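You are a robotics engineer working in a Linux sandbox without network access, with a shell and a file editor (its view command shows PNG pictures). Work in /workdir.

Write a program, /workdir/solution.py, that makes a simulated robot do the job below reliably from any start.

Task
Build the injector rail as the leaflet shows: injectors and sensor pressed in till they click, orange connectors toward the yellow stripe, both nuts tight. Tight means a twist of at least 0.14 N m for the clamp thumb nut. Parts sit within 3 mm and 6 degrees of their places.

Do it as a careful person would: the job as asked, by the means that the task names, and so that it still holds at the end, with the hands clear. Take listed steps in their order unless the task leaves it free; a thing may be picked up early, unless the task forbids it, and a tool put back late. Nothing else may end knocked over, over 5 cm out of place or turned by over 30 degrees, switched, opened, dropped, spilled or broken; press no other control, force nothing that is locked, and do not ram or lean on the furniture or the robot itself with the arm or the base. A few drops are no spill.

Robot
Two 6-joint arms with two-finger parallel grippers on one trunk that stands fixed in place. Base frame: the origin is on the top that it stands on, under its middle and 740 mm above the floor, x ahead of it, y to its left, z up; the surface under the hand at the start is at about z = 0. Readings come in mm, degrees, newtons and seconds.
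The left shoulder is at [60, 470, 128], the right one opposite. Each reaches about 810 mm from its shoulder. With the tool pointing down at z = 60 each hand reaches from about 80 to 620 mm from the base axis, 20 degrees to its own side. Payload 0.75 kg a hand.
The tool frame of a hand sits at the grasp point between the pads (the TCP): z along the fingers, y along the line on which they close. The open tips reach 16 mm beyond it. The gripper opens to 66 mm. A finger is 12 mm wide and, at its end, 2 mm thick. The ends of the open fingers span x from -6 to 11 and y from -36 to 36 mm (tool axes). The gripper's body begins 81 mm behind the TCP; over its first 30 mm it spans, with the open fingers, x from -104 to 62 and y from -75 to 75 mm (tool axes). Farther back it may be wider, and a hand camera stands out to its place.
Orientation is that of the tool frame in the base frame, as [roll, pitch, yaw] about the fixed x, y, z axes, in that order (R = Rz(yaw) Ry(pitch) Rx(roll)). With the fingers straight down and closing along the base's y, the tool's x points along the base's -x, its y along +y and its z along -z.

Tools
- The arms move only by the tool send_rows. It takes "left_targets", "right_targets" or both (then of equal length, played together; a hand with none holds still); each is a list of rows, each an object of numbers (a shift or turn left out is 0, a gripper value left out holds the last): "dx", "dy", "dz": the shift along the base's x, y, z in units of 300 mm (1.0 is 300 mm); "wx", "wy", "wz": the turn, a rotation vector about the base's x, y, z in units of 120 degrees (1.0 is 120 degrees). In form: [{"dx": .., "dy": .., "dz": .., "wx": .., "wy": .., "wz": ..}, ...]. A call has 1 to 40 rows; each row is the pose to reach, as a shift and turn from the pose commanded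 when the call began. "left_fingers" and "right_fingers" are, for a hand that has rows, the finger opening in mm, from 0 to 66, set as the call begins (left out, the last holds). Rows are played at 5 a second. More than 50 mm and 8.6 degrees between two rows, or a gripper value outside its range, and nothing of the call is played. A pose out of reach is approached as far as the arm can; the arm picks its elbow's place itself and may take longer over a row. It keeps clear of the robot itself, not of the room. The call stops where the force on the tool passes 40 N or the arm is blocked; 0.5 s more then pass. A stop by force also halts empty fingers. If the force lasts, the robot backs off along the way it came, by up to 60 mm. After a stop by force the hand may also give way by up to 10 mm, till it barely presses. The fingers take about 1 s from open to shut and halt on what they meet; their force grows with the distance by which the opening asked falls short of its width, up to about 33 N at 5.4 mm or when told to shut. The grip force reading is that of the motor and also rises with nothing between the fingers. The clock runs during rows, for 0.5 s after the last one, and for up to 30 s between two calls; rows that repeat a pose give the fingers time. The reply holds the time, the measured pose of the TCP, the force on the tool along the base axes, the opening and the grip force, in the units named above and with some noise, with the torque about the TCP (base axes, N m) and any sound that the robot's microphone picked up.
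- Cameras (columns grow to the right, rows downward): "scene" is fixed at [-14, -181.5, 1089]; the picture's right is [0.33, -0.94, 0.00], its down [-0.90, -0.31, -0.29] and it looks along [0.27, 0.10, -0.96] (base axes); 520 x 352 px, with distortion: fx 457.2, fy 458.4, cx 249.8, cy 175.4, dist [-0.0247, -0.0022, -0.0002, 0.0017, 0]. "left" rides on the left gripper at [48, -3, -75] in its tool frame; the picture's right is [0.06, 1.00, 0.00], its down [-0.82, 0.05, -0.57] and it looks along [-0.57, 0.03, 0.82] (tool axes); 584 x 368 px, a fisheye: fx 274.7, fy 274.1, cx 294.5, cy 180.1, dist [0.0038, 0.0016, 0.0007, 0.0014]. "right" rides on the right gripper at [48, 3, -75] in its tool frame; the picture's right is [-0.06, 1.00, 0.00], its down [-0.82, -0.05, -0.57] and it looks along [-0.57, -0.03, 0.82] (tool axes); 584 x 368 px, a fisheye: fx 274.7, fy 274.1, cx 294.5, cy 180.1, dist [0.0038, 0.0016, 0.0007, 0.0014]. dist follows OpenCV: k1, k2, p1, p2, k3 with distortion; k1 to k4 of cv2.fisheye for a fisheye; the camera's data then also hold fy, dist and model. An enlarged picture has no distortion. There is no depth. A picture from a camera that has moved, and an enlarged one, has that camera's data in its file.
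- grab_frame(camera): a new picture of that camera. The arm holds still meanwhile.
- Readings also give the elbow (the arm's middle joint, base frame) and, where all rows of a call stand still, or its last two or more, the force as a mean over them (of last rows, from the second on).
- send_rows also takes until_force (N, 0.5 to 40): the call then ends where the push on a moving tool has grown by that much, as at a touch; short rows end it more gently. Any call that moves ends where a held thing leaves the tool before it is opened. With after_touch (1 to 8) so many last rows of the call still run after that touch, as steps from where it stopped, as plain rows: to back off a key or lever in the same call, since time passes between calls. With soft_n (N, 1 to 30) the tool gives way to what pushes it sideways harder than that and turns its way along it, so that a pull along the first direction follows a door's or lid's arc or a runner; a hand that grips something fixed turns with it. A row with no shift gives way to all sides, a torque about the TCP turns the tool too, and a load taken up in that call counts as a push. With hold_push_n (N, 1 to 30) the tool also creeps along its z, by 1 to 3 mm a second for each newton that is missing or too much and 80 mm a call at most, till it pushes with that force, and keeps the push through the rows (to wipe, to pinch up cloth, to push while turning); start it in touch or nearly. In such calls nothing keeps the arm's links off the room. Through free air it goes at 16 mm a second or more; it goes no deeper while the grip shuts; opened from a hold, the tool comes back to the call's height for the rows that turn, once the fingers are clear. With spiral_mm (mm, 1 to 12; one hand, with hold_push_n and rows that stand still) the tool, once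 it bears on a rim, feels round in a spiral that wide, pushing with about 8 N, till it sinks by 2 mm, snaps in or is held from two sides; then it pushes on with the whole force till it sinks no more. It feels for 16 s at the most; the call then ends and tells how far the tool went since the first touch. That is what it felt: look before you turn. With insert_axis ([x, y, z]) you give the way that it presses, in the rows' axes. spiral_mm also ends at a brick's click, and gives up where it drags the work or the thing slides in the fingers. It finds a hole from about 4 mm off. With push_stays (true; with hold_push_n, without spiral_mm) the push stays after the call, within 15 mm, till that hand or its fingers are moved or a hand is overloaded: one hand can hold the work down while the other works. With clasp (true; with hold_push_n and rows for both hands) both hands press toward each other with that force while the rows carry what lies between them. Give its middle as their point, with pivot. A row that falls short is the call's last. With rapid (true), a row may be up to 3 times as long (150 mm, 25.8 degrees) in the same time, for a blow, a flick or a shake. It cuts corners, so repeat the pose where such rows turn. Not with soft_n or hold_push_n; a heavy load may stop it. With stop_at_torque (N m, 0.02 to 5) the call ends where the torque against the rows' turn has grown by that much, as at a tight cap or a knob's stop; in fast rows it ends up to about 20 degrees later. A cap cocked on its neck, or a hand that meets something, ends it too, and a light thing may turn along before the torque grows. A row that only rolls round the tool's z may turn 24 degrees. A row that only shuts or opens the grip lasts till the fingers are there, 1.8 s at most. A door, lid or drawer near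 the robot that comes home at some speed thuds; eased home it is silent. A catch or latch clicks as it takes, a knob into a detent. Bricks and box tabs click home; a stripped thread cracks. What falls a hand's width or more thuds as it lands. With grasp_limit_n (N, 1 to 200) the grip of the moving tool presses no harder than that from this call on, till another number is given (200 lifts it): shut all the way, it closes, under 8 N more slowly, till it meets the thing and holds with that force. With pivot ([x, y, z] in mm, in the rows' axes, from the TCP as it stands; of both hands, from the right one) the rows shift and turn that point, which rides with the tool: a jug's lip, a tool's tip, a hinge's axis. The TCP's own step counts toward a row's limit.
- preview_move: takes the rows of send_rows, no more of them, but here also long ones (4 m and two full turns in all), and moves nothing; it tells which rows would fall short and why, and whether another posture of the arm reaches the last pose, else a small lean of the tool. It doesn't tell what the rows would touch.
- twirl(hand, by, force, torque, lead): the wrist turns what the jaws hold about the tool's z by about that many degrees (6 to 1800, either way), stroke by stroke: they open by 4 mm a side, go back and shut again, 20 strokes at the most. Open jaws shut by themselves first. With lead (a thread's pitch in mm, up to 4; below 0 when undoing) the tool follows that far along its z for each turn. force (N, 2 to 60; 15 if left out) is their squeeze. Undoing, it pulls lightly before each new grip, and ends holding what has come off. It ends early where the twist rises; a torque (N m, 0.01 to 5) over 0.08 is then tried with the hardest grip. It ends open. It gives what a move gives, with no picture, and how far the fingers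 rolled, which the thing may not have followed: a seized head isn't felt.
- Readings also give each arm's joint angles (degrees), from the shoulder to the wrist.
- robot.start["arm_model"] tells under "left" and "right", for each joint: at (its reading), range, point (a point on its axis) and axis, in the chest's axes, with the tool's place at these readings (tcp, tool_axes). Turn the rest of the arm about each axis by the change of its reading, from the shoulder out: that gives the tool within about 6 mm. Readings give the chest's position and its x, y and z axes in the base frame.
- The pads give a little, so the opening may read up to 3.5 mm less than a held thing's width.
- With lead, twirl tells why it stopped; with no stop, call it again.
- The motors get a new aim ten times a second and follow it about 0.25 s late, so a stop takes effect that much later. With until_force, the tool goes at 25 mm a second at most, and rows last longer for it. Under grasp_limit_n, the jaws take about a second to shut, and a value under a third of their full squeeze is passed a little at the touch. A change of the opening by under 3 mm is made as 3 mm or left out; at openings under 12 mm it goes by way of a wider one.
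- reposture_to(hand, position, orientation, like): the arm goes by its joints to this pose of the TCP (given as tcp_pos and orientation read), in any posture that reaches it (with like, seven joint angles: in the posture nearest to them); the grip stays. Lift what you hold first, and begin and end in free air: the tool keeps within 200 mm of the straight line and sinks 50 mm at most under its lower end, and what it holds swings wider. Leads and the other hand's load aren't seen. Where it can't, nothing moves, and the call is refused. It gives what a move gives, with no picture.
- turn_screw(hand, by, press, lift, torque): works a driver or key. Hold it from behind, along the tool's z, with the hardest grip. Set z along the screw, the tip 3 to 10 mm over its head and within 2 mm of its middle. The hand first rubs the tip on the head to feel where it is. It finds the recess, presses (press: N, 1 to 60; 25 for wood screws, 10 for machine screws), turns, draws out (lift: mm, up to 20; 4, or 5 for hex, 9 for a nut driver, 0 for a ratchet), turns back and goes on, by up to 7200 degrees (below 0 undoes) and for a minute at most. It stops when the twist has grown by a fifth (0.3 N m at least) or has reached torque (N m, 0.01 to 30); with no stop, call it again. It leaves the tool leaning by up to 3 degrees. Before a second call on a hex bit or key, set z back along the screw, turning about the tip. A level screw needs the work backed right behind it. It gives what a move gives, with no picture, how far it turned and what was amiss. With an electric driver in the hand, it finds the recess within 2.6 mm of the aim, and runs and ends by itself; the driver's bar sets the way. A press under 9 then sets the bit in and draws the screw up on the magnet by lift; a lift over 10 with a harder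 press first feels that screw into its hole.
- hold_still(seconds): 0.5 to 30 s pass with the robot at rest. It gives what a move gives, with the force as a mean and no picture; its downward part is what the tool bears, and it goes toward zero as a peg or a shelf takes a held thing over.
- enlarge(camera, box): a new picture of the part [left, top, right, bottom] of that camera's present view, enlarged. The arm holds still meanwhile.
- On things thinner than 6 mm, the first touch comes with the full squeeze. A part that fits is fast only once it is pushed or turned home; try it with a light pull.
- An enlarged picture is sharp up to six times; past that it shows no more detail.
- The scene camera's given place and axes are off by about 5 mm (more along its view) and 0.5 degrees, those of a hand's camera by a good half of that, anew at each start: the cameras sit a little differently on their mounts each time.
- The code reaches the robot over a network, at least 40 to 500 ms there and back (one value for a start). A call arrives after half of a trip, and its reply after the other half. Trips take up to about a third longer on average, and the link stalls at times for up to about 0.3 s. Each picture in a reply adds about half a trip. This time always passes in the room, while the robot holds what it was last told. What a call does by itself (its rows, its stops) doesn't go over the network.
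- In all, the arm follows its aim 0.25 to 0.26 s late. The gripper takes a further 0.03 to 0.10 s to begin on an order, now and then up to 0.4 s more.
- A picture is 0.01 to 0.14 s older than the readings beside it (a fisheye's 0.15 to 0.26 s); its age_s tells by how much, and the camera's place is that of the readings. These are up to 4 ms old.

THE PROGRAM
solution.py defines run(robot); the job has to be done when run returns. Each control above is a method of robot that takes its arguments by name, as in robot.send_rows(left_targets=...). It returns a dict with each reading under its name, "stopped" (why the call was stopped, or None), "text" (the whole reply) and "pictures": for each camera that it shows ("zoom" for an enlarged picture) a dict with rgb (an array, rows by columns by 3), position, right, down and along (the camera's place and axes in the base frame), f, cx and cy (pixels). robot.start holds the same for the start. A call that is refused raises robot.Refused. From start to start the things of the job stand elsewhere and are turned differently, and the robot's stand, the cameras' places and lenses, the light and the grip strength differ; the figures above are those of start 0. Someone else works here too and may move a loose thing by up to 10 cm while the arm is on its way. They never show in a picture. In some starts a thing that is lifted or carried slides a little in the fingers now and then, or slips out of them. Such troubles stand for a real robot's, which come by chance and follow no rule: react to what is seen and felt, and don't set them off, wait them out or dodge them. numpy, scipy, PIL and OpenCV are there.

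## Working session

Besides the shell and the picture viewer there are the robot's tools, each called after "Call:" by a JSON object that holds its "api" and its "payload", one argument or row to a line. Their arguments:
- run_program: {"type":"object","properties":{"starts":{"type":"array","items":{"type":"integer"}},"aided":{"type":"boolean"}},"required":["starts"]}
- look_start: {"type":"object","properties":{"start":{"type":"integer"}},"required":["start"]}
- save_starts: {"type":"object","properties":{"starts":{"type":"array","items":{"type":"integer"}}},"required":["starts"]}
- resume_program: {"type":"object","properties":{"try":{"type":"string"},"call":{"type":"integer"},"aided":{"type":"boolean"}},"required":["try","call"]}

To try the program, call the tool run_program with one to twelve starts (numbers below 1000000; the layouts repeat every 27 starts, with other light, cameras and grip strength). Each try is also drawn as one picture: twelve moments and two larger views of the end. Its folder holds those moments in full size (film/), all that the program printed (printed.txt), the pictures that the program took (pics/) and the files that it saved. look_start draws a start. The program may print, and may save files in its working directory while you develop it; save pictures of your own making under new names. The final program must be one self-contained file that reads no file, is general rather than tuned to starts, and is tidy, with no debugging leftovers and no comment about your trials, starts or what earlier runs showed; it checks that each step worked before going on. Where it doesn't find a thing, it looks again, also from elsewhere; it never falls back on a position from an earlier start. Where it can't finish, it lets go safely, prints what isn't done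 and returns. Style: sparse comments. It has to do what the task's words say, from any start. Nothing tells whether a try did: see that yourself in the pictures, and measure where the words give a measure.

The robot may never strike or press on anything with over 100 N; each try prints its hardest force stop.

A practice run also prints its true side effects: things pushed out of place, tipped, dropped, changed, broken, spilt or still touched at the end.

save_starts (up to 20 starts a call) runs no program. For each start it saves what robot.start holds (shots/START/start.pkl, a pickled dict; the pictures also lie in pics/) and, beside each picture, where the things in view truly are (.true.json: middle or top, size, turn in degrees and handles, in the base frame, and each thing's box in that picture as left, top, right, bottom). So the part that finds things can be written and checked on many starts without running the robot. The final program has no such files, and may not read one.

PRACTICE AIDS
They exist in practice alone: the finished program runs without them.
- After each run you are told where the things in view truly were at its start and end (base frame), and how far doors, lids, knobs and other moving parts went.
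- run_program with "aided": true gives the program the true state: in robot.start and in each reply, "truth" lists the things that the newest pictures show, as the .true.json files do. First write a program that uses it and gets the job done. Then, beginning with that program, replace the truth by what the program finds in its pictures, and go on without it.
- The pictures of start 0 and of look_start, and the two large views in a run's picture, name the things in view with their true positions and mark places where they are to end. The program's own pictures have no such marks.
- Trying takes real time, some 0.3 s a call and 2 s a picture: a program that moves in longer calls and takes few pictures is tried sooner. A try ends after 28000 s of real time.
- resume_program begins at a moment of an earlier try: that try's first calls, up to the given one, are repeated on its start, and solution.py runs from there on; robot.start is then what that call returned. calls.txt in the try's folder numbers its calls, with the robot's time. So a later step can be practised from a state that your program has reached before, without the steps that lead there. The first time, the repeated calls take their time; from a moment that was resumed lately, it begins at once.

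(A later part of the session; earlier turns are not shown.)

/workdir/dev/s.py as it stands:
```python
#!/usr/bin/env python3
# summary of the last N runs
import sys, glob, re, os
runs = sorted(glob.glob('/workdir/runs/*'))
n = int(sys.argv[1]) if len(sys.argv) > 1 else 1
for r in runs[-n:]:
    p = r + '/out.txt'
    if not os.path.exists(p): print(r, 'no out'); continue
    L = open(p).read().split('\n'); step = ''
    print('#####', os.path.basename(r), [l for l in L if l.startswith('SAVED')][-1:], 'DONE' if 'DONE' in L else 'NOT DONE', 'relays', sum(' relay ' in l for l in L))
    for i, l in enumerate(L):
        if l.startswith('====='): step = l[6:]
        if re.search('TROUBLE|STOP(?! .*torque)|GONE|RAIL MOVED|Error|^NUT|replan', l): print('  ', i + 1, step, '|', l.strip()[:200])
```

Call:
{"api": "run_program", "payload": {
  "starts": [0,1,2,3],
  "aided": true
}}

```text
start 0: the program ran to its end; ended at 1606 s after 922 calls; force stops 0; side effects: none; picture: runs/048_start0/film.png
truly, at the start (base frame, mm): injector rail body middle [257.0, -194.0, 45.0], turned 92.0 degrees; injector seal middle [207.0, 30.0, 6.0], turned -76.0 degrees; injector seal middle [339.0, -23.0, 6.0], turned -82.0 degrees; injector seal middle [405.0, 183.0, 6.0], turned 69.0 degrees; injector seal middle [408.0, 8.0, 6.0], turned 157.0 degrees; clamp bar middle [84.0, -213.0, 4.0], turned -101.0 degrees; gas injector middle [350.0, 335.0, 10.0], turned 118.0 degrees; gas injector middle [433.0, 104.0, 10.0], turned -169.0 degrees; gas injector middle [191.0, 107.0, 10.0], turned 22.0 degrees; gas injector middle [394.0, -219.0, 10.0], turned -1.0 degrees; clamp thumb nut middle [278.0, -454.0, 8.0], turned 25.0 degrees; clamp thumb nut middle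 [305.0, -559.0, 8.0], turned -45.0 degrees; pressure sensor middle [413.0, -363.0, 11.0], turned -56.0 degrees; injector block middle [315.0, 150.0, 16.0], turned -90.0 degrees; leaflet middle [595.0, -192.0, 133.0], turned -78.0 degrees; sensor block middle [360.0, -460.0, 10.0], turned -90.0 degrees
truly, at the end (base frame, mm): injector rail body middle [251.0, -195.0, 45.0], turned 94.0 degrees; injector seal middle [250.0, -187.0, 35.0], turned 116.0 degrees; clamp bar middle [251.0, -209.0, 78.0], turned 94.0 degrees; gas injector middle [257.0, -187.0, 53.0], turned 95.0 degrees; gas injector middle [255.0, -147.0, 53.0], turned 93.0 degrees; gas injector middle [262.0, -267.0, 53.0], turned 93.0 degrees; gas injector middle [260.0, -227.0, 53.0], turned 93.0 degrees; clamp thumb nut middle [245.0, -114.0, 90.0], turned 141.0 degrees; clamp thumb nut middle [258.0, -301.0, 90.0], turned -65.0 degrees; pressure sensor middle [243.0, -80.0, 43.0], turned 145.0 degrees; sensor block middle [360.0, -460.0, 10.0], turned -90.0 degrees; injector block middle [315.0, 150.0, 16.0], turned -90.0 degrees

start 1: the program ran to its end; ended at 2362 s after 1378 calls; force stops 0; side effects: ir nut0 is still touched; picture: runs/048_start1/film.png
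truly, at the start (base frame, mm): injector rail body middle [280.0, -42.0, 45.0], turned -90.0 degrees; injector seal middle [196.0, 108.0, 6.0], turned 35.0 degrees; injector seal middle [420.0, 139.0, 6.0], turned 160.0 degrees; injector seal middle [153.0, 8.0, 6.0], turned -69.0 degrees; injector seal middle [176.0, -195.0, 6.0], turned -110.0 degrees; clamp bar middle [452.0, -276.0, 4.0], turned -3.0 degrees; gas injector middle [348.0, 419.0, 10.0], turned 73.0 degrees; gas injector middle [377.0, -21.0, 10.0], turned -122.0 degrees; gas injector middle [236.0, 436.0, 10.0], turned 176.0 degrees; gas injector middle [132.0, 284.0, 10.0], turned 82.0 degrees; clamp thumb nut middle [173.0, -147.0, 8.0], turned 59.0 degrees; clamp thumb nut middle [395.0, -110.0, 8.0], turned -50.0 degrees; pressure sensor middle [273.0, -317.0, 11.0], turned -49.0 degrees; leaflet middle [582.0, -22.0, 133.0], turned -93.0 degrees; injector block middle [315.0, 250.0, 16.0], turned -90.0 degrees; sensor block middle [360.0, -360.0, 10.0], turned -90.0 degrees
truly, at the end (base frame, mm): injector rail body middle [283.0, -38.0, 45.0], turned -87.0 degrees; injector seal middle [284.0, -45.0, 35.0], turned 51.0 degrees; injector seal middle [286.0, -85.0, 35.0], turned 69.0 degrees; clamp bar middle [283.0, -25.0, 79.0], turned -87.0 degrees; gas injector middle [277.0, -46.0, 53.0], turned -84.0 degrees; gas injector middle [279.0, -85.0, 53.0], turned -86.0 degrees; gas injector middle [273.0, 35.0, 53.0], turned -87.0 degrees; gas injector middle [275.0, -6.0, 53.0], turned -85.0 degrees; clamp thumb nut middle [268.0, 470.0, 250.0], turned -24.0 degrees; clamp thumb nut middle [278.0, 69.0, 96.0], turned 29.0 degrees; pressure sensor middle [289.0, -153.0, 43.0], turned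 -86.0 degrees; sensor block middle [360.0, -360.0, 10.0], turned -90.0 degrees; injector block middle [315.0, 250.0, 16.0], turned -90.0 degrees

start 2: the program ran to its end; ended at 2868 s after 1475 calls; force stops 3, the hardest at 46 N; side effects: none; picture: runs/048_start2/film.png
truly, at the start (base frame, mm): injector rail body middle [227.0, -265.0, 45.0], turned -83.0 degrees; injector seal middle [225.0, -77.0, 6.0], turned 169.0 degrees; injector seal middle [200.0, 197.0, 6.0], turned -4.0 degrees; injector seal middle [136.0, 140.0, 6.0], turned -96.0 degrees; injector seal middle [320.0, -112.0, 6.0], turned -113.0 degrees; clamp bar middle [388.0, -289.0, 4.0], turned 81.0 degrees; gas injector middle [245.0, 321.0, 10.0], turned -1.0 degrees; gas injector middle [166.0, 74.0, 10.0], turned 118.0 degrees; gas injector middle [365.0, -12.0, 10.0], turned 159.0 degrees; gas injector middle [147.0, -43.0, 10.0], turned -142.0 degrees; clamp thumb nut middle [132.0, -152.0, 8.0], turned 159.0 degrees; clamp thumb nut middle [292.0, -554.0, 8.0], turned -152.0 degrees; pressure sensor middle [325.0, -242.0, 11.0], turned 83.0 degrees; injector block middle [315.0, 150.0, 16.0], turned -90.0 degrees; leaflet middle [574.0, -42.0, 133.0], turned -87.0 degrees; sensor block middle [360.0, -460.0, 10.0], turned -90.0 degrees
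truly, at the end (base frame, mm): injector rail body middle [227.0, -265.0, 45.0], turned -82.0 degrees; injector seal middle [222.0, -233.0, 35.0], turned -7.0 degrees; injector seal middle [216.0, -193.0, 35.0], turned 145.0 degrees; clamp bar middle [225.0, -254.0, 79.0], turned 98.0 degrees; gas injector middle [210.0, -194.0, 53.0], turned -82.0 degrees; gas injector middle [221.0, -273.0, 53.0], turned -82.0 degrees; gas injector middle [227.0, -313.0, 53.0], turned -82.0 degrees; gas injector middle [215.0, -234.0, 53.0], turned -80.0 degrees; clamp thumb nut middle [282.0, -116.0, 10.0], turned 21.0 degrees; clamp thumb nut middle [293.0, -549.0, 10.0], turned -83.0 degrees; pressure sensor middle [243.0, -379.0, 43.0], turned -80.0 degrees; sensor block middle [360.0, -460.0, 10.0], turned -90.0 degrees; injector block middle [315.0, 150.0, 16.0], turned -90.0 degrees

start 3: the program ran to its end; ended at 601 s after 302 calls; force stops 0; side effects: none; picture: runs/048_start3/film.png
truly, at the start (base frame, mm): injector rail body middle [280.0, 58.0, 45.0], turned -90.0 degrees; injector seal middle [427.0, 134.0, 6.0], turned -132.0 degrees; injector seal middle [164.0, 395.0, 6.0], turned 83.0 degrees; injector seal middle [181.0, 117.0, 6.0], turned 135.0 degrees; injector seal middle [358.0, 41.0, 6.0], turned 32.0 degrees; clamp bar middle [266.0, -278.0, 4.0], turned -98.0 degrees; gas injector middle [476.0, 321.0, 10.0], turned 62.0 degrees; gas injector middle [227.0, 280.0, 10.0], turned 1.0 degrees; gas injector middle [105.0, 148.0, 10.0], turned -106.0 degrees; gas injector middle [103.0, 24.0, 10.0], turned 30.0 degrees; clamp thumb nut middle [71.0, -224.0, 8.0], turned 18.0 degrees; clamp thumb nut middle [131.0,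 -255.0, 8.0], turned -159.0 degrees; pressure sensor middle [465.0, -236.0, 11.0], turned -101.0 degrees; leaflet middle [587.0, 27.0, 133.0], turned -98.0 degrees; sensor block middle [360.0, -260.0, 10.0], turned -90.0 degrees; injector block middle [315.0, 350.0, 16.0], turned -90.0 degrees
truly, at the end (base frame, mm): injector rail body middle [280.0, 58.0, 45.0], turned -90.0 degrees; injector seal middle [359.0, -29.0, 8.0], turned -160.0 degrees; injector seal middle [164.0, 395.0, 6.0], turned 83.0 degrees; injector seal middle [281.0, 125.0, 46.0], turned 82.0 degrees; injector seal middle [280.0, 130.0, 35.0], turned -173.0 degrees; clamp bar middle [266.0, -278.0, 4.0], turned -98.0 degrees; gas injector middle [476.0, 321.0, 10.0], turned 62.0 degrees; gas injector middle [227.0, 280.0, 10.0], turned 1.0 degrees; gas injector middle [105.0, 148.0, 10.0], turned -106.0 degrees; gas injector middle [103.0, 24.0, 10.0], turned 30.0 degrees; clamp thumb nut middle [71.0, -224.0, 8.0], turned 18.0 degrees; clamp thumb nut middle [131.0, -255.0, 8.0], turned -159.0 degrees; pressure sensor middle [465.0, -236.0, 11.0], turned -101.0 degrees; injector block middle [315.0, 350.0, 16.0], turned -90.0 degrees; sensor block middle [360.0, -260.0, 10.0], turned -90.0 degrees
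```

```bash
cd /workdir; dev/s.py 4
```

```text
##### 048_start0 ['SAVED thumbnut2 1596.8 cpu 84'] DONE relays 1
   136 seal 3 | TROUBLE Trouble('the seal does not sit in its port')
   140 seal 3 | GONE
   461 thumb nut 1 | NUT 6.027914010364112 [np.float64(0.27)] ([256.0, -301.0, 90.0], -68.0, 0) ([255.0, -194.0, 45.0], 91.0, 0)
   504 thumb nut 2 | TROUBLE Trouble('the nut does not go onto the stud')
   567 thumb nut 2 | NUT 6.122389610260971 [np.float64(0.265)] ([245.0, -114.0, 90.0], 141.0, 0) ([251.0, -195.0, 45.0], 94.0, 0)
##### 048_start1 ['SAVED clampbar 1060.5 cpu 53'] NOT DONE relays 3
   229 injector 3 | STOP stopped in row 9 (left hand): the held thing left the tool; the commanded pose is now the measured one [ 2.2 -0.2  1.2] [0.04, 0.05, 0.02]
   230 injector 3 | TROUBLE Stopped('the left arm was stopped: stopped in row 9 (left hand): the held thing left the tool; the commanded pose is now the measured one')
   445 thumb nut 1 | TROUBLE Trouble('the nut does not go onto the stud')
   469 thumb nut 1 | TROUBLE Trouble('the nut misses the stud')
   513 thumb nut 1 | TROUBLE Trouble('the nut does not go onto the stud')
   556 thumb nut 1 | TROUBLE Trouble('the nut does not go onto the stud')
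   601 thumb nut 1 | TROUBLE Trouble('the nut does not go onto the stud')
   630 thumb nut 1 | TROUBLE Trouble('the nut misses the stud')
   631 thumb nut 1 | STOP stopped in row 6 (left hand): the held thing left the tool; the commanded pose is now the measured one [ 3.5 -6.   2.7] [0.26, 0.11, -0.02]
   677 thumb nut 1 | TROUBLE Trouble('the nut misses the stud')
   710 thumb nut 1 | TROUBLE Trouble('the nut misses the stud')
##### 048_start2 ['SAVED clampbar 1078.2 cpu 60'] NOT DONE relays 3
   431 thumb nut 1 | TROUBLE Trouble('the nut does not go onto the stud')
   432 thumb nut 1 | STOP stopped in row 5 (right hand): the held thing left the tool; the commanded pose is now the measured one [-0.1 -0.5  0.2] [0.03, 0.05, 0.0]
   464 thumb nut 1 | STOP stopped in row 8 (right hand): the held thing left the tool; the commanded pose is now the measured one [ 0.1 -0.7 -0.9] [0.14, 0.0, -0.01]
   465 thumb nut 1 | TROUBLE Stopped('the right arm was stopped: stopped in row 8 (right hand): the held thing left the tool; the commanded pose is now the measured one')
   488 thumb nut 1 | STOP stopped in row 3 (right hand): the force on the tool passed its limit at 46 N (the readings are from after the stop); the commanded pose is now the measured one [-0.6 -1.5  2.6] [0.08, -0.1, 0.03
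   489 thumb nut 1 | TROUBLE Stopped('the right arm was stopped: stopped in row 3 (right hand): the force on the tool passed its limit at 46 N (the readings are from after the stop); the commanded pose is now the measured
   521 thumb nut 1 | TROUBLE Trouble('the nut misses the stud')
   553 thumb nut 1 | TROUBLE Trouble('the nut misses the stud')
   585 thumb nut 1 | TROUBLE Trouble('the nut misses the stud')
   603 thumb nut 1 | GONE
   643 thumb nut 1 | GONE
   670 thumb nut 1 | GONE
   706 thumb nut 1 | GONE
   721 thumb nut 1 | GONE
   780 thumb nut 1 | STOP stopped in row 21 (left hand): the force on the tool passed its limit at 40 N (the readings are from after the stop); the commanded pose is now the measured one [-6.1 -2.5 -6.4] [0.04, -0.21, 0.0
   781 thumb nut 1 | TROUBLE Stopped('the left arm was stopped: stopped in row 21 (left hand): the force on the tool passed its limit at 40 N (the readings are from after the stop); the commanded pose is now the measured 
   796 thumb nut 1 | GONE
   834 thumb nut 1 | GONE
   886 thumb nut 1 | STOP stopped in row 22 (left hand): the force on the tool passed its limit at 40 N (the readings are from after the stop); the commanded pose is now the measured one [-1.7 -1.1 -1.6] [0.0, -0.06, 0.02
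   887 thumb nut 1 | TROUBLE Stopped('the left arm was stopped: stopped in row 22 (left hand): the force on the tool passed its limit at 40 N (the readings are from after the stop); the commanded pose is now the measured 
##### 048_start3 ['SAVED found 133.3 cpu 11'] NOT DONE relays 0
   64 seal 1 | STOP stopped in row 38 (left hand): the held thing left the tool; the commanded pose is now the measured one [ 0.2 -0.7  0.1] [0.0, 0.03, -0.01]
   65 seal 1 | TROUBLE Stopped('the left arm was stopped: stopped in row 38 (left hand): the held thing left the tool; the commanded pose is now the measured one')
   78 seal 1 | STOP stopped in row 20 (left hand): the held thing left the tool; the commanded pose is now the measured one [ 1.2 -1.5  1.6] [0.16, 0.14, -0.02]
   79 seal 1 | TROUBLE Stopped('the left arm was stopped: stopped in row 20 (left hand): the held thing left the tool; the commanded pose is now the measured one')
   105 seal 1 | TROUBLE Trouble('the seal does not sit in its port')
   111 seal 1 | replan [  2.54  -4.43   4.32 -15.21  -0.79  -0.65]
   117 seal 1 | TROUBLE Trouble('the seal is not in the fingers')
   126 seal 1 | TROUBLE Trouble('the seal is not in the fingers')
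   135 seal 1 | TROUBLE Trouble('the seal is not in the fingers')
   144 seal 1 | TROUBLE Trouble('the seal is not in the fingers')
   153 seal 1 | TROUBLE Trouble('the seal is not in the fingers')
```

```bash
cd /workdir; sed -n '405,470p' runs/048_start1/out.txt | cut -c1-220
```

```text
plan nut direct left 0.0 [145.   0.   8.] [-79.5   31.25  84.63  -1.26  64.22 -80.37] [ 0.  0. -1.] -> [281.77  64.78  90.02] [-61.04  22.22  81.39  -1.26  76.48  27.85] [ 0.  0. -1.]
     flat ['0.86'] propped 0.90 [ 0.21  0.   -0.56 -0.36  0.76  0.  ]
  #169 nut 0.86 144 [-2.35 -4.26 -0.21 -0.05  0.12  0.  ] lit 1.0 brass 0.8
     flat ['0.88'] propped 0.89 [ 0.01  0.01 -0.05 -0.07  0.3   0.  ]
  #170 nut 0.88 198 [ 0.02  0.22 -0.02  0.02  0.27  0.  ] lit 1.0 brass 0.8
  t1116 at [ 0.12  0.32 -0.4   0.03  0.24 -0.1 ] F [ 0.5  3.6 -1.2] open 32.8 0.1 
  t1119 gripped [-0.28  0.02 -0.2   0.03  0.24 -0.1 ] F [ 0.3  1.2 -0.1] open 19.8 9.4 
     firm 0.91 slid 0.92 [ 0.    0.17 -0.11 -0.03  0.1   0.  ]
  #171 hold 0.91 136 [ 0.01  0.16  0.09  0.01  0.   -0.  ] lit 1.0 brass 0.9
  #172 rail 0.64 371 [-0.18 -0.02 -0.37  0.07 -0.23 -0.15] brass 0.2 yellow 1.0 lit 0.8 orange 0.2 red 0.5 steel 0.8
     firm 0.96 slid 0.95 [ 0.11 -0.1  -0.22  0.01  0.21 -0.  ]
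  #173 hold 0.96 130 [-0.08  0.07  0.15  0.01  0.    0.  ] lit 1.0 brass 0.9
  #174 rail 0.64 383 [-0.07 -0.15 -0.23  0.08 -0.2  -0.08] brass 0.4 yellow 1.0 lit 0.9 orange 0.2 red 0.5 steel 0.7
  t1131 align [-0.14  0.95 10.41  0.3   0.44  0.14] F [-0.8  2.4 -2.2] open 19.4 32.4 
  #175 rail 0.73 346 [-0.07 -0.06 -0.17  0.04 -0.08 -0.03] brass 0.4 yellow 1.0 lit 0.9 orange 0.2 red 1.0 steel 0.7
  t1137 align [ 0.34  0.13 -0.18 -0.06 -0.36 -0.07] F [ 2.4 -1.2 -0.2] open 19.4 32.5 
  t1140 lower 1.8  F [-3.1  3.9 -5.1] open 19.4 32.2 
  t1142 lower 1.7  F [-3.   7.1  3. ] open 19.4 32.7 
  t1143 lower 1.7  F [-2.4  5.4  3.7] open 19.4 32.1 
   over -2.8228844537324562 ([280.0, 64.0, 96.0], 111.0, 0)
  t1154 peck [ 0.23 -0.46  3.78 -0.49  0.16  0.03] F [-0.9  0.8 -3.1] open 19.4 32.3 
  t1156 lower 5.1  F [ 1.7 -3.6  5.8] open 19.6 32.7 
  t1158 lower 5.0  F [-3.9  7.3  9. ] open 19.6 33.2 
   left 4.967598820335269 ([280.0, 64.0, 97.0], 113.0, 3) ([281.0, -43.0, 45.0], -89.0, 0)
  t1168 peck [-0.01 -0.83  3.35 -0.79  0.56  0.03] F [ 1.3 -0.7 -1.2] open 19.6 32.9 
  t1171 lower 4.8  F [ 1.2 -2.7  3.6] open 19.6 33.2 
  t1172 lower 4.8  F [-3.8  6.7  6.5] open 19.6 32.1 
   left 4.846824191067071 ([280.0, 64.0, 97.0], 113.0, 2) ([281.0, -43.0, 45.0], -89.0, 0)
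  t1181 peck [ 0.3   0.77  2.76 -0.19  0.56  0.04] F [ 1.2 -2.5  0.6] open 19.6 33.0 
  t1183 lower 6.2  F [ 1.9 -0.4  4.2] open 19.6 32.9 
  t1185 lower 5.2  F [-4.1  8.1  6.5] open 19.4 32.4 
   left 5.249147056382029 ([280.0, 64.0, 97.0], 112.0, 4) ([281.0, -42.0, 45.0], -89.0, 0)
  t1195 peck [ 0.86 -0.14  3.67 -0.49  0.36 -0.07] F [ 1.5 -1.1  0.6] open 19.4 32.3 
  t1197 lower 5.1  F [-0.3  1.8  3.2] open 19.4 31.9 
  t1199 lower 5.1  F [-4.7  7.8  7.6] open 19.4 32.4 
   left 5.061472514763679 ([280.0, 63.0, 97.0], 112.0, 4) ([281.0, -43.0, 45.0], -89.0, 0)
  t1209 peck [-0.77 -0.53  3.24 -0.5   0.76  0.03] F [ 0.4 -0.5 -0.6] open 19.4 32.2 
  t1212 lower 5.0  F [-1.3  4.3  0. ] open 19.4 32.3 
  t1214 lower 4.8  F [-0.5  0.7  9.4] open 19.4 32.6 
   left 4.835020912516924 ([280.0, 64.0, 97.0], 112.0, 1) ([279.0, -43.0, 45.0], -90.0, 0)
TROUBLE Trouble('the nut does not go onto the stud')
  t1243 laid [ 0.37  1.17  1.43 -1.17  0.06  0.05] F [ 0.2 -0.6 -1.7] open 19.8 11.2 
  #176 whole rail 0.77 564 [-0.14 -0.11 -0.37  0.43  0.   -0.28] brass 0.6 yellow 1.0 lit 0.8 steel 0.9 red 0.8 black 0.2 orange 0.7 blue 0.9
     flat ['0.60'] propped 0.97 [-0.43 -0.19 -4.25 -0.57 -0.93 -0.  ]
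  #178 nut 0.97 63 [ 0.04 -2.51  0.16 -0.56 -0.94 -0.  ] lit 1.0 brass 1.0
FOUND nut [141.98  -3.29   8.15] [-0.02  0.01  1.  ]
plan nut direct left 0.0 [141.98  -3.29   8.15] [-80.3   31.25  84.61  -0.3   63.54 146.94] [ 0.02 -0.01 -1.  ] -> [281.94  64.72  90.01] [-61.04  22.24  81.37  -1.23  76.49  13.31] [ 0.  0. -1.]
  #179 nut 0.95 143 [-0.74  0.22 -0.06 -0.01  0.11 -0.  ] lit 1.0 brass 0.9
  #180 nut 0.97 197 [ 0.21 -0.28  0.03  0.02  0.21 -0.  ] lit 1.0 brass 1.0
  t1288 at [ 0.36  0.19  0.3   0.38 -0.12 -0.08] F [-0.4 -1.7 -0.4] open 32.8 0.1 
  t1290 gripped [ 0.16  0.29  0.4   0.38 -0.12 -0.08] F [ 1.8 -4.6 -0.1] open 19.8 9.2 
     firm 0.88 slid 0.87 [-0.03  0.16  0.01  0.    0.99 -0.  ]
  #181 hold 0.88 137 [-0.12 -0.07 -0.05 -0.   -0.01  0.  ] lit 0.9 brass 0.9
  #182 rail 0.66 137 [-0.16  0.24 -0.04 -0.05  0.01  0.07] brass 0.8 yellow 1.0 lit 0.6 orange 0.5 red 1.0 steel 0.2
     firm 0.98 slid 0.98 [-0.1   0.03  0.23  0.01 -0.13 -0.  ]
  #183 hold 0.98 128 [ 0.04 -0.07 -0.18 -0.01  0.    0.  ] lit 1.0 brass 1.0
  #184 rail 0.66 141 [ 0.14  0.07 -0.02 -0.09  0.06  0.05] brass 0.9 yellow 1.0 lit 0.5 red 0.9 steel 0.2
  t1305 align [-0.5   1.35  8.57  0.87  0.25 -0.08] F [-3.4  5.5 -3.5] open 19.4 31.7 
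  #185 rail 0.73 149 [-0.18  0.21  0.03 -0.05  0.12  0.05] brass 1.0 yellow 1.0 lit 0.9 red 1.0 steel 0.2
  t1312 align [ 0.66 -0.29 -0.38 -0.5  -0.16  0.05] F [ 2.3 -4.  -0.2] open 19.4 31.0 
  #186 rail 0.72 153 [-0.11  0.31 -0.12 -0.04  0.08 -0.02] brass 0.9 yellow 1.0 lit 0.8 red 1.0 steel 0.3
  t1314 align [-0.15  0.27 -0.54 -0.34  0.02 -0.17] F [ 1.7 -3.6  0.5] open 19.4 31.5 
  t1317 lower 0.8  F [-3.8  5.3 -8.6] open 19.4 31.8 
   over -3.6587894473906317 ([281.0, 64.0, 97.0], -7.0, 0)
TROUBLE Trouble('the nut misses the stud')
  t1331 laid [-0.15  0.3  -0.42  0.32  0.09  0.02] F [-0.2 -3.4 -0.7] open 19.8 11.6 
```

```bash
cd /workdir; sed -n '385,432p;464,521p' runs/048_start2/out.txt | cut -c1-200
```

```text
     firm 0.71 slid 0.72 [-0.26  0.04 -0.09  0.    0.13  0.02]
  #164 hold 0.71 220 [ 0.05 -0.21 -0.02  0.01  0.   -0.01] lit 0.7 steel 0.7
  t1068 poised [-0.03 -0.37 -0.04 -0.18 -0.05  0.11] F [ 0.9 -0.7 -1.7] open 21.6 12.6 
  t1070 lower -0.2  F [-0.6 -0.9 -2.1] open 21.6 12.3 
  t1073 down [ -0.51  -1.   -12.81  -1.24   0.67   0.15] F [-0.6 -1.4 -1.4] open 21.6 12.9 
  #165 set bar 0.80 195 [-0.48 -0.33  0.16  0.25  0.02  0.06] lit 0.7 steel 0.9
BAR ([225.0, -253.0, 79.0], 97.0, 0)
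SAVED clampbar 1078.2 cpu 60
===== thumb nut 1
plan nut direct right 0.0 [ 131.42 -151.45    8.05] [ 78.21   7.72 123.37  -2.02  48.58  51.91] [ 0.01  0.   -1.  ] -> [ 214.3  -158.45   90.05] [ 64.3    2.08 110.59  -1.6   67.18 117.25] [ 0.  0. -1
  #166 nut 0.92 142 [ 0.43  0.32 -0.33 -0.01  0.15  0.  ] lit 1.0 brass 0.9
  #167 nut 0.93 196 [ 0.3  -0.1  -0.11  0.03  0.4  -0.  ] lit 1.0 brass 0.9
  t1093 at [0.06 0.23 0.33 0.02 0.06 0.07] F [0.8 0.2 0. ] open 32.5 0.0 
  t1096 gripped [0.06 0.43 0.53 0.02 0.06 0.07] F [-0.1 -1.2  0.6] open 21.4 8.6 
     firm 0.86 slid 0.85 [-0.27  0.36 -0.01  0.02  0.37 -0.  ]
  #168 hold 0.86 186 [ 0.11  0.42  0.   -0.01  0.    0.  ] lit 1.0 brass 0.8
  #169 rail 0.65 116 [-0.21 -0.37 -0.04  0.03 -0.16  0.08] yellow 1.0 black 0.0 orange 0.6 lit 0.6 steel 0.4 brass 0.5 red 0.9
     firm 0.83 slid 0.82 [-0.06  0.01  0.05  0.02  0.41 -0.  ]
  #170 hold 0.83 162 [ 0.05 -0.04 -0.06 -0.    0.02  0.  ] lit 0.9 brass 0.8
  #171 rail 0.69 117 [-0.06 -0.81  0.05  0.02 -0.13  0.02] brass 1.0 yellow 1.0 orange 0.6 lit 0.4 steel 0.4 red 0.8
  t1110 align [-0.15 -0.35 11.38 -0.58  0.27  0.07] F [-1.3 -2.9 -2.2] open 20.8 31.2 
  #172 rail 0.75 111 [ 0.07 -0.01  0.08  0.02 -0.06 -0.01] brass 1.0 yellow 1.0 orange 0.0 lit 1.0 steel 0.3 red 0.9
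  t1114 align [-0.17 -0.1  -0.15 -0.14  0.04  0.03] F [1.1 4.5 0.7] open 20.8 31.6 
  t1118 lower 2.2  F [-1.5 -2.4 -0.4] open 19.7 28.1 
  t1120 lower 2.2  F [-3.6 -6.4  6.6] open 19.7 28.3 
   over -2.3358420032798506 ([216.0, -159.0, 96.0], 66.0, 0)
  t1144 peck [-0.77  0.67  1.58 -0.32 -0.02  0.21] F [ 1.9  8.6 -6.3] open 19.5 27.3 
  t1147 lower 4.9  F [-2.4 -2.2 -4.1] open 19.5 27.6 
  t1150 lower 4.9  F [-3.9 -7.3 10.5] open 19.5 26.7 
   left 4.872943341992979 ([214.0, -160.0, 96.0], 62.0, 0) ([228.0, -266.0, 45.0], -83.0, 0)
  t1176 peck [ 0.14 -0.54  2.06 -0.3  -0.38  0.22] F [ 0.3  3.3 -8.6] open 19.3 26.9 
  t1178 lower 5.4  F [-0.3  0.  -1.2] open 19.3 26.7 
  t1181 lower 5.4  F [-3.4 -6.3 10. ] open 19.3 26.8 
   left 5.357893791322908 ([214.0, -161.0, 96.0], 61.0, 0) ([228.0, -267.0, 45.0], -83.0, 0)
  t1206 peck [-0.14  0.14  1.07  1.43  0.15 -0.02] F [ 2.   3.5 -8.2] open 19.3 26.6 
  t1209 lower 5.6  F [0.  1.9 4.7] open 19.3 27.0 
  t1212 lower 5.6  F [-3.9 -7.6 11.7] open 19.3 26.9 
   left 5.561352986285243 ([215.0, -161.0, 96.0], 60.0, 0) ([228.0, -267.0, 45.0], -83.0, 0)
  t1238 peck [ 0.79 -0.01  1.61  1.44  0.64 -0.22] F [ 1.4  4.5 -7.2] open 19.3 26.6 
  t1240 lower 6.1  F [-1.3  0.7  2.4] open 19.3 27.0 
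  t1243 lower 6.1  F [-5.9 -9.1 11. ] open 19.3 27.1 
   left 6.11001437540304 ([216.0, -161.0, 96.0], 59.0, 0) ([229.0, -267.0, 45.0], -83.0, 0)
  t1258 peck [-0.5  -0.55  2.03  0.96 -0.07 -0.11] F [ 0.4  4.  -7.6] open 19.3 26.7 
  t1261 lower 6.3  F [-2.4 -2.4 -0.7] open 19.3 27.2 
  t1263 lower 6.3  F [-5.1 -8.4 10.8] open 19.3 26.3 
   left 6.337678453646447 ([214.0, -162.0, 96.0], 59.0, 0) ([228.0, -267.0, 45.0], -83.0, 0)
TROUBLE Trouble('the nut does not go onto the stud')
  STOP stopped in row 5 (right hand): the held thing left the tool; the commanded pose is now the measured one [-0.1 -0.5  0.2] [0.03, 0.05, 0.0]
  STOP stopped in row 8 (right hand): the held thing left the tool; the commanded pose is now the measured one [ 0.1 -0.7 -0.9] [0.14, 0.0, -0.01]
TROUBLE Stopped('the right arm was stopped: stopped in row 8 (right hand): the held thing left the tool; the commanded pose is now the measured one')
  #183 whole rail 0.66 544 [ 0.16  0.87 -0.85  0.49  0.93  0.31] yellow 1.0 black 0.2 orange 0.7 lit 0.7 blue 0.9 steel 0.7 brass 0.4 red 0.7
     flat ['0.35'] propped 0.25 [-0.09  0.84 -0.18 -0.05  0.11  0.  ]
     flat ['0.35'] propped 0.41 [-0.08 -2.27  3.38 -0.04 13.84 -0.01]
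  #185 nut 0.35 31 [3.21 0.18 0.   0.   0.   0.  ] brass 0.4
  #186 nut 0.13 33 [ 7.3   1.82 -0.01  0.    0.    0.  ] lit 0.0 brass 0.2
  #188 nut 0.92 100 [ 0.54  0.61  0.01 -0.02 -0.04 -0.  ] lit 1.0 brass 0.9
FOUND nut [ 210.32 -160.64   91.05] [-0.  0.  1.]
plan nut direct right 2.0 [ 290.29 -552.72    8.  ] [-19.13  -5.27 140.34  -1.57  44.81 -19.63] [ 0.  0. -1.] -> [ 212.8  -161.83   90.05] [ 64.27   1.45 111.4   -1.57  67.03 -94.2 ] [ 0.  0. -1.]
     flat ['0.87'] propped 0.86 [ 0.35 -0.13 -0.69 -0.85  0.26 -0.  ]
  #189 nut 0.87 142 [ 1.09 -0.66 -0.2   0.    0.11 -0.  ] lit 1.0 brass 0.8
  #190 nut 0.92 193 [ 0.41 -0.09 -0.15 -0.26  0.24  0.  ] lit 1.0 brass 0.9
  t1502 at [ 2.17 -1.28 -0.92 -0.53 -1.08  0.06] F [ 3.4 -1.5  0.8] open 33.0 0.1 
  t1505 gripped [ 2.21 -1.6  -1.19 -0.23 -1.29  0.26] F [ 1.8 -0.6 -0.7] open 20.2 10.1 
     firm 0.82 slid 0.84 [-0.13  0.21  0.51  0.05 -0.05  0.  ]
  #191 hold 0.82 167 [ 0.04  0.21 -0.36 -0.03 -0.   -0.  ] lit 1.0 brass 0.7
  #192 rail 0.52 254 [-0.17 -0.82 -0.38  0.01  0.27  0.  ] brass 0.3 black 0.1 orange 0.4 lit 0.6 steel 0.8 red 0.8
  #193 rail 0.50 255 [-0.12 -0.92 -0.17 -0.03  0.32  0.03] brass 0.2 black 0.1 orange 0.4 lit 0.6 steel 0.8 red 0.7
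     firm 0.88 slid 0.87 [-0.11  0.06  0.33  0.01  0.35 -0.  ]
  #194 hold 0.88 140 [-0.1  -0.01 -0.27 -0.   -0.02  0.  ] lit 1.0 brass 0.8
  #195 rail 0.54 260 [ 0.15 -0.92 -0.01 -0.07  0.3   0.04] brass 0.2 black 0.2 orange 0.3 lit 0.6 steel 0.9 red 0.8
  #196 rail 0.54 260 [ 0.17 -0.88  0.02 -0.07  0.31  0.02] brass 0.3 black 0.2 orange 0.3 lit 0.7 steel 0.9 red 0.8
  t1522 align [-1.12  1.15 11.06  0.02  0.44 -0.18] F [-0.4 -0.1  0.3] open 19.5 31.3 
  STOP stopped in row 3 (right hand): the force on the tool passed its limit at 46 N (the readings are from after the stop); the commanded pose is now the measured one [-0.6 -1.5  2.6] [0.08, -0.1, 0.
TROUBLE Stopped('the right arm was stopped: stopped in row 3 (right hand): the force on the tool passed its limit at 46 N (the readings are from after the stop); the commanded pose is now the measured
  t1555 laid [ 0.7  -0.55  0.48 -0.32 -0.09  0.4 ] F [ 2.6 -1.7 -3.6] open 19.9 11.1 stops so far: 1, the hardest at 46 N
  #197 whole rail 0.71 572 [0.04 0.64 1.43 0.68 0.52 0.03] yellow 1.0 black 0.2 orange 0.9 lit 0.6 blue 1.0 steel 0.7 brass 0.4 red 0.9
     flat ['0.55'] propped 0.88 [ 0.41 -1.12 -4.38 -4.09 -2.42 -0.06]
  #199 nut 0.88 77 [ 0.23  2.71  0.56 -4.09 -2.43 -0.06] lit 0.9 brass 0.9
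FOUND nut [ 289.79 -555.35    8.63] [-0.04  0.07  1.  ]
plan nut direct right 2.1 [ 289.79 -555.35    8.63] [ -17.02   -7.47  142.85   -6.37   41.07 -121.34] [ 0.04 -0.07 -1.  ] -> [ 212.68 -161.25   90.05] [ 64.33   1.53 111.3   -1.56  67.06 -94.21] [ 0. 
     flat ['0.76'] propped 0.95 [-0.27  0.64 -0.86  3.57  1.97  0.01]
  #200 nut 0.95 141 [-0.61  0.46 -1.    3.64  2.07  0.01] lit 1.0 brass 0.9
  #201 nut 0.92 196 [0.13 0.29 0.01 0.01 0.11 0.  ] lit 1.0 brass 0.9
  t1593 at [-0.6   0.1   0.6   0.83  0.26  0.15] F [-2.5  0.4 -2.8] open 33.0 0.1 stops so far: 1, the hardest at 46 N
  t1596 gripped [-0.5   0.01  0.79  0.8   0.35  0.05] F [-0.6 -0.6 -0.2] open 21.2 8.2 stops so far: 1, the hardest at 46 N
     firm 0.84 slid 0.84 [ 0.12  0.31  0.18  0.02  0.3  -0.  ]
  #202 hold 0.84 176 [-0.24 -0.23 -0.14 -0.   -0.01  0.  ] lit 1.0 brass 0.8
  #203 rail 0.56 258 [ 0.37 -1.22 -0.03 -0.07  0.3  -0.03] brass 0.2 black 0.1 orange 0.3 lit 0.7 steel 0.8 red 0.9
     firm 0.76 slid 0.74 [ 0.04 -0.01 -0.06  0.01  0.59 -0.  ]
  #204 hold 0.76 161 [-0.1   0.05 -0.14 -0.01 -0.02  0.  ] lit 1.0 brass 0.6
  #205 rail 0.57 260 [ 0.97 -1.26  0.05 -0.1   0.31  0.06] brass 0.2 black 0.2 orange 0.4 lit 0.7 steel 0.8 red 0.9
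  t1610 align [-0.06  1.83 10.63 -0.27 -0.02  0.12] F [ 1.2  0.4 -1.5] open 20.8 31.4 stops so far: 1, the hardest at 46 N
  #206 rail 0.59 258 [ 0.8  -1.06  0.02 -0.06  0.27 -0.05] brass 0.2 black 0.2 orange 0.4 lit 0.8 steel 0.9 red 0.9
  t1635 align [0.73 2.2  6.4  0.39 0.15 0.4 ] F [ 0.2  1.3 11.5] open 20.4 30.0 stops so far: 1, the hardest at 46 N
  #207 rail 0.57 256 [ 0.52 -0.88 -0.   -0.06  0.3  -0.06] brass 0.2 black 0.1 orange 0.2 lit 0.8 steel 0.9 red 0.9
  t1658 align [ 0.67  2.05  6.52  0.76 -0.03  0.3 ] F [-2.  -3.   8.3] open 19.5 27.0 stops so far: 1, the hardest at 46 N
  #208 rail 0.59 255 [ 0.5  -1.1  -0.19 -0.05  0.31 -0.01] brass 0.2 black 0.2 orange 0.3 lit 0.8 steel 0.9 red 0.9
  t1682 align [ 0.77  2.08  6.72  1.35 -0.18  0.14] F [-2.6 -4.   8.4] open 19.5 27.6 stops so far: 1, the hardest at 46 N
  #209 rail 0.57 257 [ 0.65 -1.16 -0.12 -0.05  0.27  0.01] brass 0.2 black 0.1 orange 0.2 lit 0.7 steel 0.9 red 0.9
  t1706 align [0.4  2.13 6.38 0.95 0.46 0.43] F [-0.4  0.6 13.7] open 19.5 26.7 stops so far: 1, the hardest at 46 N
  #210 rail 0.57 253 [ 0.58 -1.19 -0.25 -0.06  0.26  0.04] brass 0.2 black 0.2 orange 0.3 lit 0.8 steel 0.9 red 0.8
  t1730 align [0.68 2.11 6.71 1.38 0.19 0.28] F [ 0.7  1.9 15. ] open 19.3 27.4 stops so far: 1, the hardest at 46 N
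  t1757 lower 14.1  F [-1.8 -7.4 21.9] open 19.5 27.4 stops so far: 1, the hardest at 46 N
  t1759 lower 14.2  F [ -7.5 -17.2  25.9] open 19.3 27.4 stops so far: 1, the hardest at 46 N
   over 9.65964492983801 ([212.0, -161.0, 96.0], -155.0, 0)
TROUBLE Trouble('the nut misses the stud')
```

```bash
cd /workdir; grep -nE "^   (over|left)|lower|peck|TROUBLE|=====|nut at|bias" runs/048_start0/out.txt | sed -n '/thumb nut 1/,$p' | cut -c1-170; grep -nE "^   (over|left)" runs/048_start1/out.txt | cut -c1-170
```

```text
410:===== thumb nut 1
425:  t924 lower 3.0  F [-2.5 -2.3 -1.1] open 20.6 31.3 
426:  t925 lower 2.8  F [-6.1 -5.2  9.7] open 20.6 31.6 
427:   over -1.7059925042726576 ([257.0, -302.0, 98.0], -50.0, 0)
428:  t929 peck [ 0.41  0.07  2.47  0.24 -0.86 -0.33] F [-0.1 -1.2 -0.1] open 20.6 31.9 
429:  t931 lower 3.4  F [-3.1 -4.   2.8] open 19.7 27.9 
430:  t932 lower 3.3  F [-6.3 -5.9 10.2] open 19.7 28.6 
431:   left 3.321714774523457 ([260.0, -300.0, 96.0], -60.0, 0) ([257.0, -194.0, 45.0], 92.0, 0)
434:  nut at [-92.    -0.98  87.91]
437:  sweep -165 165 friction 0.0 bias [-0.35  0.04]
464:===== thumb nut 2
481:  t1159 lower 3.0  F [1.3 1.8 1.4] open 20.6 31.3 
482:  t1161 lower 1.3  F [-1.7 -3.2  5.3] open 20.9 33.2 
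483:   over -3.1922429445986324 ([253.0, -112.0, 96.0], -4.0, 0)
484:  t1181 peck [ 0.23 -0.17  2.79  0.86 -1.55  0.01] F [ 0.8  0.4 -1. ] open 20.9 33.2 
485:  t1184 lower 4.0  F [-3.4 -5.3 -1.1] open 20.9 32.8 
486:  t1185 lower 3.9  F [ 0.4 -0.7 12.2] open 20.9 33.3 
487:   left 3.941987841976143 ([253.0, -112.0, 96.0], -44.0, 0) ([252.0, -194.0, 45.0], 89.0, 0)
488:  t1205 peck [ 0.01  0.84  2.76 -0.14 -1.89  0.12] F [ 2.   5.4 -0.5] open 20.9 32.4 
489:  t1208 lower 4.7  F [-0.3 -0.8 -1.7] open 20.4 33.0 
490:  t1210 lower 4.5  F [-0.8 -2.8  7.5] open 20.4 32.6 
491:   left 4.493428487897262 ([253.0, -112.0, 97.0], -56.0, 4) ([252.0, -194.0, 45.0], 89.0, 0)
492:  t1219 peck [ 0.2  -0.61  3.68  0.35 -0.76 -0.15] F [ 1.   2.7 -1.2] open 20.4 32.4 
493:  t1221 lower 4.5  F [-0.4  2.1 -0.5] open 19.4 32.9 
494:  t1223 lower 4.3  F [-2.4 -6.4  9.5] open 19.4 33.2 
495:   left 4.326351219800699 ([253.0, -112.0, 96.0], -69.0, 0) ([253.0, -194.0, 45.0], 90.0, 0)
496:  t1230 peck [-0.75  0.03  3.02  0.15 -0.35  0.17] F [ 1.9  3.8 -1.8] open 19.4 33.2 
497:  t1233 lower 4.6  F [1.5 2.2 1.1] open 19.4 32.8 
498:  t1235 lower 4.4  F [-2.9 -4.4 10.5] open 19.4 32.9 
499:   left 4.357214514824037 ([253.0, -112.0, 96.0], -68.0, 0) ([253.0, -193.0, 45.0], 90.0, 0)
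500:  t1242 peck [ 1.08  0.04  2.12  0.15 -0.45  0.06] F [ 0.1  0.3 -3.4] open 19.4 32.8 
501:  t1245 lower 4.1  F [-1.  -1.4 -2. ] open 19.4 33.3 
502:  t1247 lower 4.0  F [-4.4 -7.9  9. ] open 19.4 33.2 
503:   left 4.048201810766486 ([254.0, -112.0, 96.0], -68.0, 0) ([256.0, -193.0, 45.0], 91.0, 0)
504:TROUBLE Trouble('the nut does not go onto the stud')
531:  t1320 lower 2.8  F [1.3 2.1 0.2] open 20.6 31.1 
532:  t1322 lower 2.7  F [-1.  -4.1  6.3] open 20.6 31.3 
533:   over -1.7543773995886625 ([251.0, -112.0, 98.0], 145.0, 1)
534:  t1330 peck [ 0.37  0.44  3.6   0.12 -0.65  0.11] F [-0.5 -0.4 -2.4] open 20.6 31.8 
535:  t1332 lower 3.8  F [ 0.9  2.  -1.9] open 19.4 27.2 
536:  t1334 lower 3.6  F [-3.3 -7.7  8.2] open 19.4 27.3 
537:   left 3.6472648910365137 ([253.0, -112.0, 96.0], 160.0, 0) ([256.0, -193.0, 45.0], 92.0, 0)
540:  nut at [94.49  0.23 87.59]
543:  sweep -165 165 friction 0.01 bias [-0.06  0.03]
424:   over -2.8228844537324562 ([280.0, 64.0, 96.0], 111.0, 0)
428:   left 4.967598820335269 ([280.0, 64.0, 97.0], 113.0, 3) ([281.0, -43.0, 45.0], -89.0, 0)
432:   left 4.846824191067071 ([280.0, 64.0, 97.0], 113.0, 2) ([281.0, -43.0, 45.0], -89.0, 0)
436:   left 5.249147056382029 ([280.0, 64.0, 97.0], 112.0, 4) ([281.0, -42.0, 45.0], -89.0, 0)
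440:   left 5.061472514763679 ([280.0, 63.0, 97.0], 112.0, 4) ([281.0, -43.0, 45.0], -89.0, 0)
444:   left 4.835020912516924 ([280.0, 64.0, 97.0], 112.0, 1) ([279.0, -43.0, 45.0], -90.0, 0)
468:   over -3.6587894473906317 ([281.0, 64.0, 97.0], -7.0, 0)
492:   over -3.1758175432395888 ([281.0, 63.0, 96.0], -157.0, 0)
496:   left 4.505423503718973 ([282.0, 63.0, 97.0], -157.0, 1) ([283.0, -43.0, 45.0], -89.0, 0)
500:   left 5.1007549061639 ([282.0, 63.0, 97.0], -158.0, 5) ([284.0, -44.0, 45.0], -89.0, 0)
504:   left 4.803598843839325 ([282.0, 63.0, 97.0], -157.0, 2) ([284.0, -44.0, 45.0], -89.0, 0)
508:   left 4.794062557377302 ([282.0, 63.0, 97.0], -157.0, 2) ([284.0, -44.0, 45.0], -89.0, 0)
512:   left 5.3366318880126755 ([281.0, 63.0, 97.0], -161.0, 5) ([283.0, -43.0, 45.0], -89.0, 0)
535:   over -2.753653897254978 ([281.0, 63.0, 96.0], -134.0, 0)
539:   left 4.873647409518853 ([281.0, 63.0, 97.0], -138.0, 2) ([284.0, -44.0, 45.0], -89.0, 0)
543:   left 4.653485899813404 ([281.0, 63.0, 97.0], -142.0, 1) ([283.0, -44.0, 45.0], -89.0, 0)
547:   left 5.646482243768716 ([282.0, 63.0, 97.0], -159.0, 5) ([284.0, -44.0, 45.0], -89.0, 0)
551:   left 5.121135592816728 ([282.0, 63.0, 96.0], -159.0, 0) ([284.0, -44.0, 45.0], -89.0, 0)
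555:   left 5.104377784094424 ([281.0, 63.0, 97.0], -157.0, 2) ([282.0, -44.0, 45.0], -90.0, 0)
580:   over -3.023916783018848 ([281.0, 62.0, 96.0], -1.0, 0)
584:   left 4.701833686083887 ([281.0, 62.0, 97.0], 7.0, 2) ([284.0, -44.0, 45.0], -89.0, 0)
588:   left 4.79439621782592 ([281.0, 62.0, 97.0], 8.0, 1) ([284.0, -44.0, 45.0], -89.0, 0)
592:   left 5.285035146913515 ([281.0, 62.0, 97.0], 7.0, 7) ([284.0, -44.0, 45.0], -89.0, 0)
596:   left 4.414924498636992 ([281.0, 62.0, 96.0], 7.0, 0) ([284.0, -44.0, 45.0], -88.0, 0)
600:   left 4.377988418088037 ([281.0, 62.0, 96.0], 7.0, 0) ([284.0, -45.0, 45.0], -88.0, 0)
629:   over -3.3065640784668915 ([281.0, 62.0, 96.0], 26.0, 0)
676:   over 10.694986301958153 ([280.0, 69.0, 112.0], 26.0, 0)
709:   over 9.631108065091567 ([278.0, 69.0, 112.0], 23.0, 0)
```

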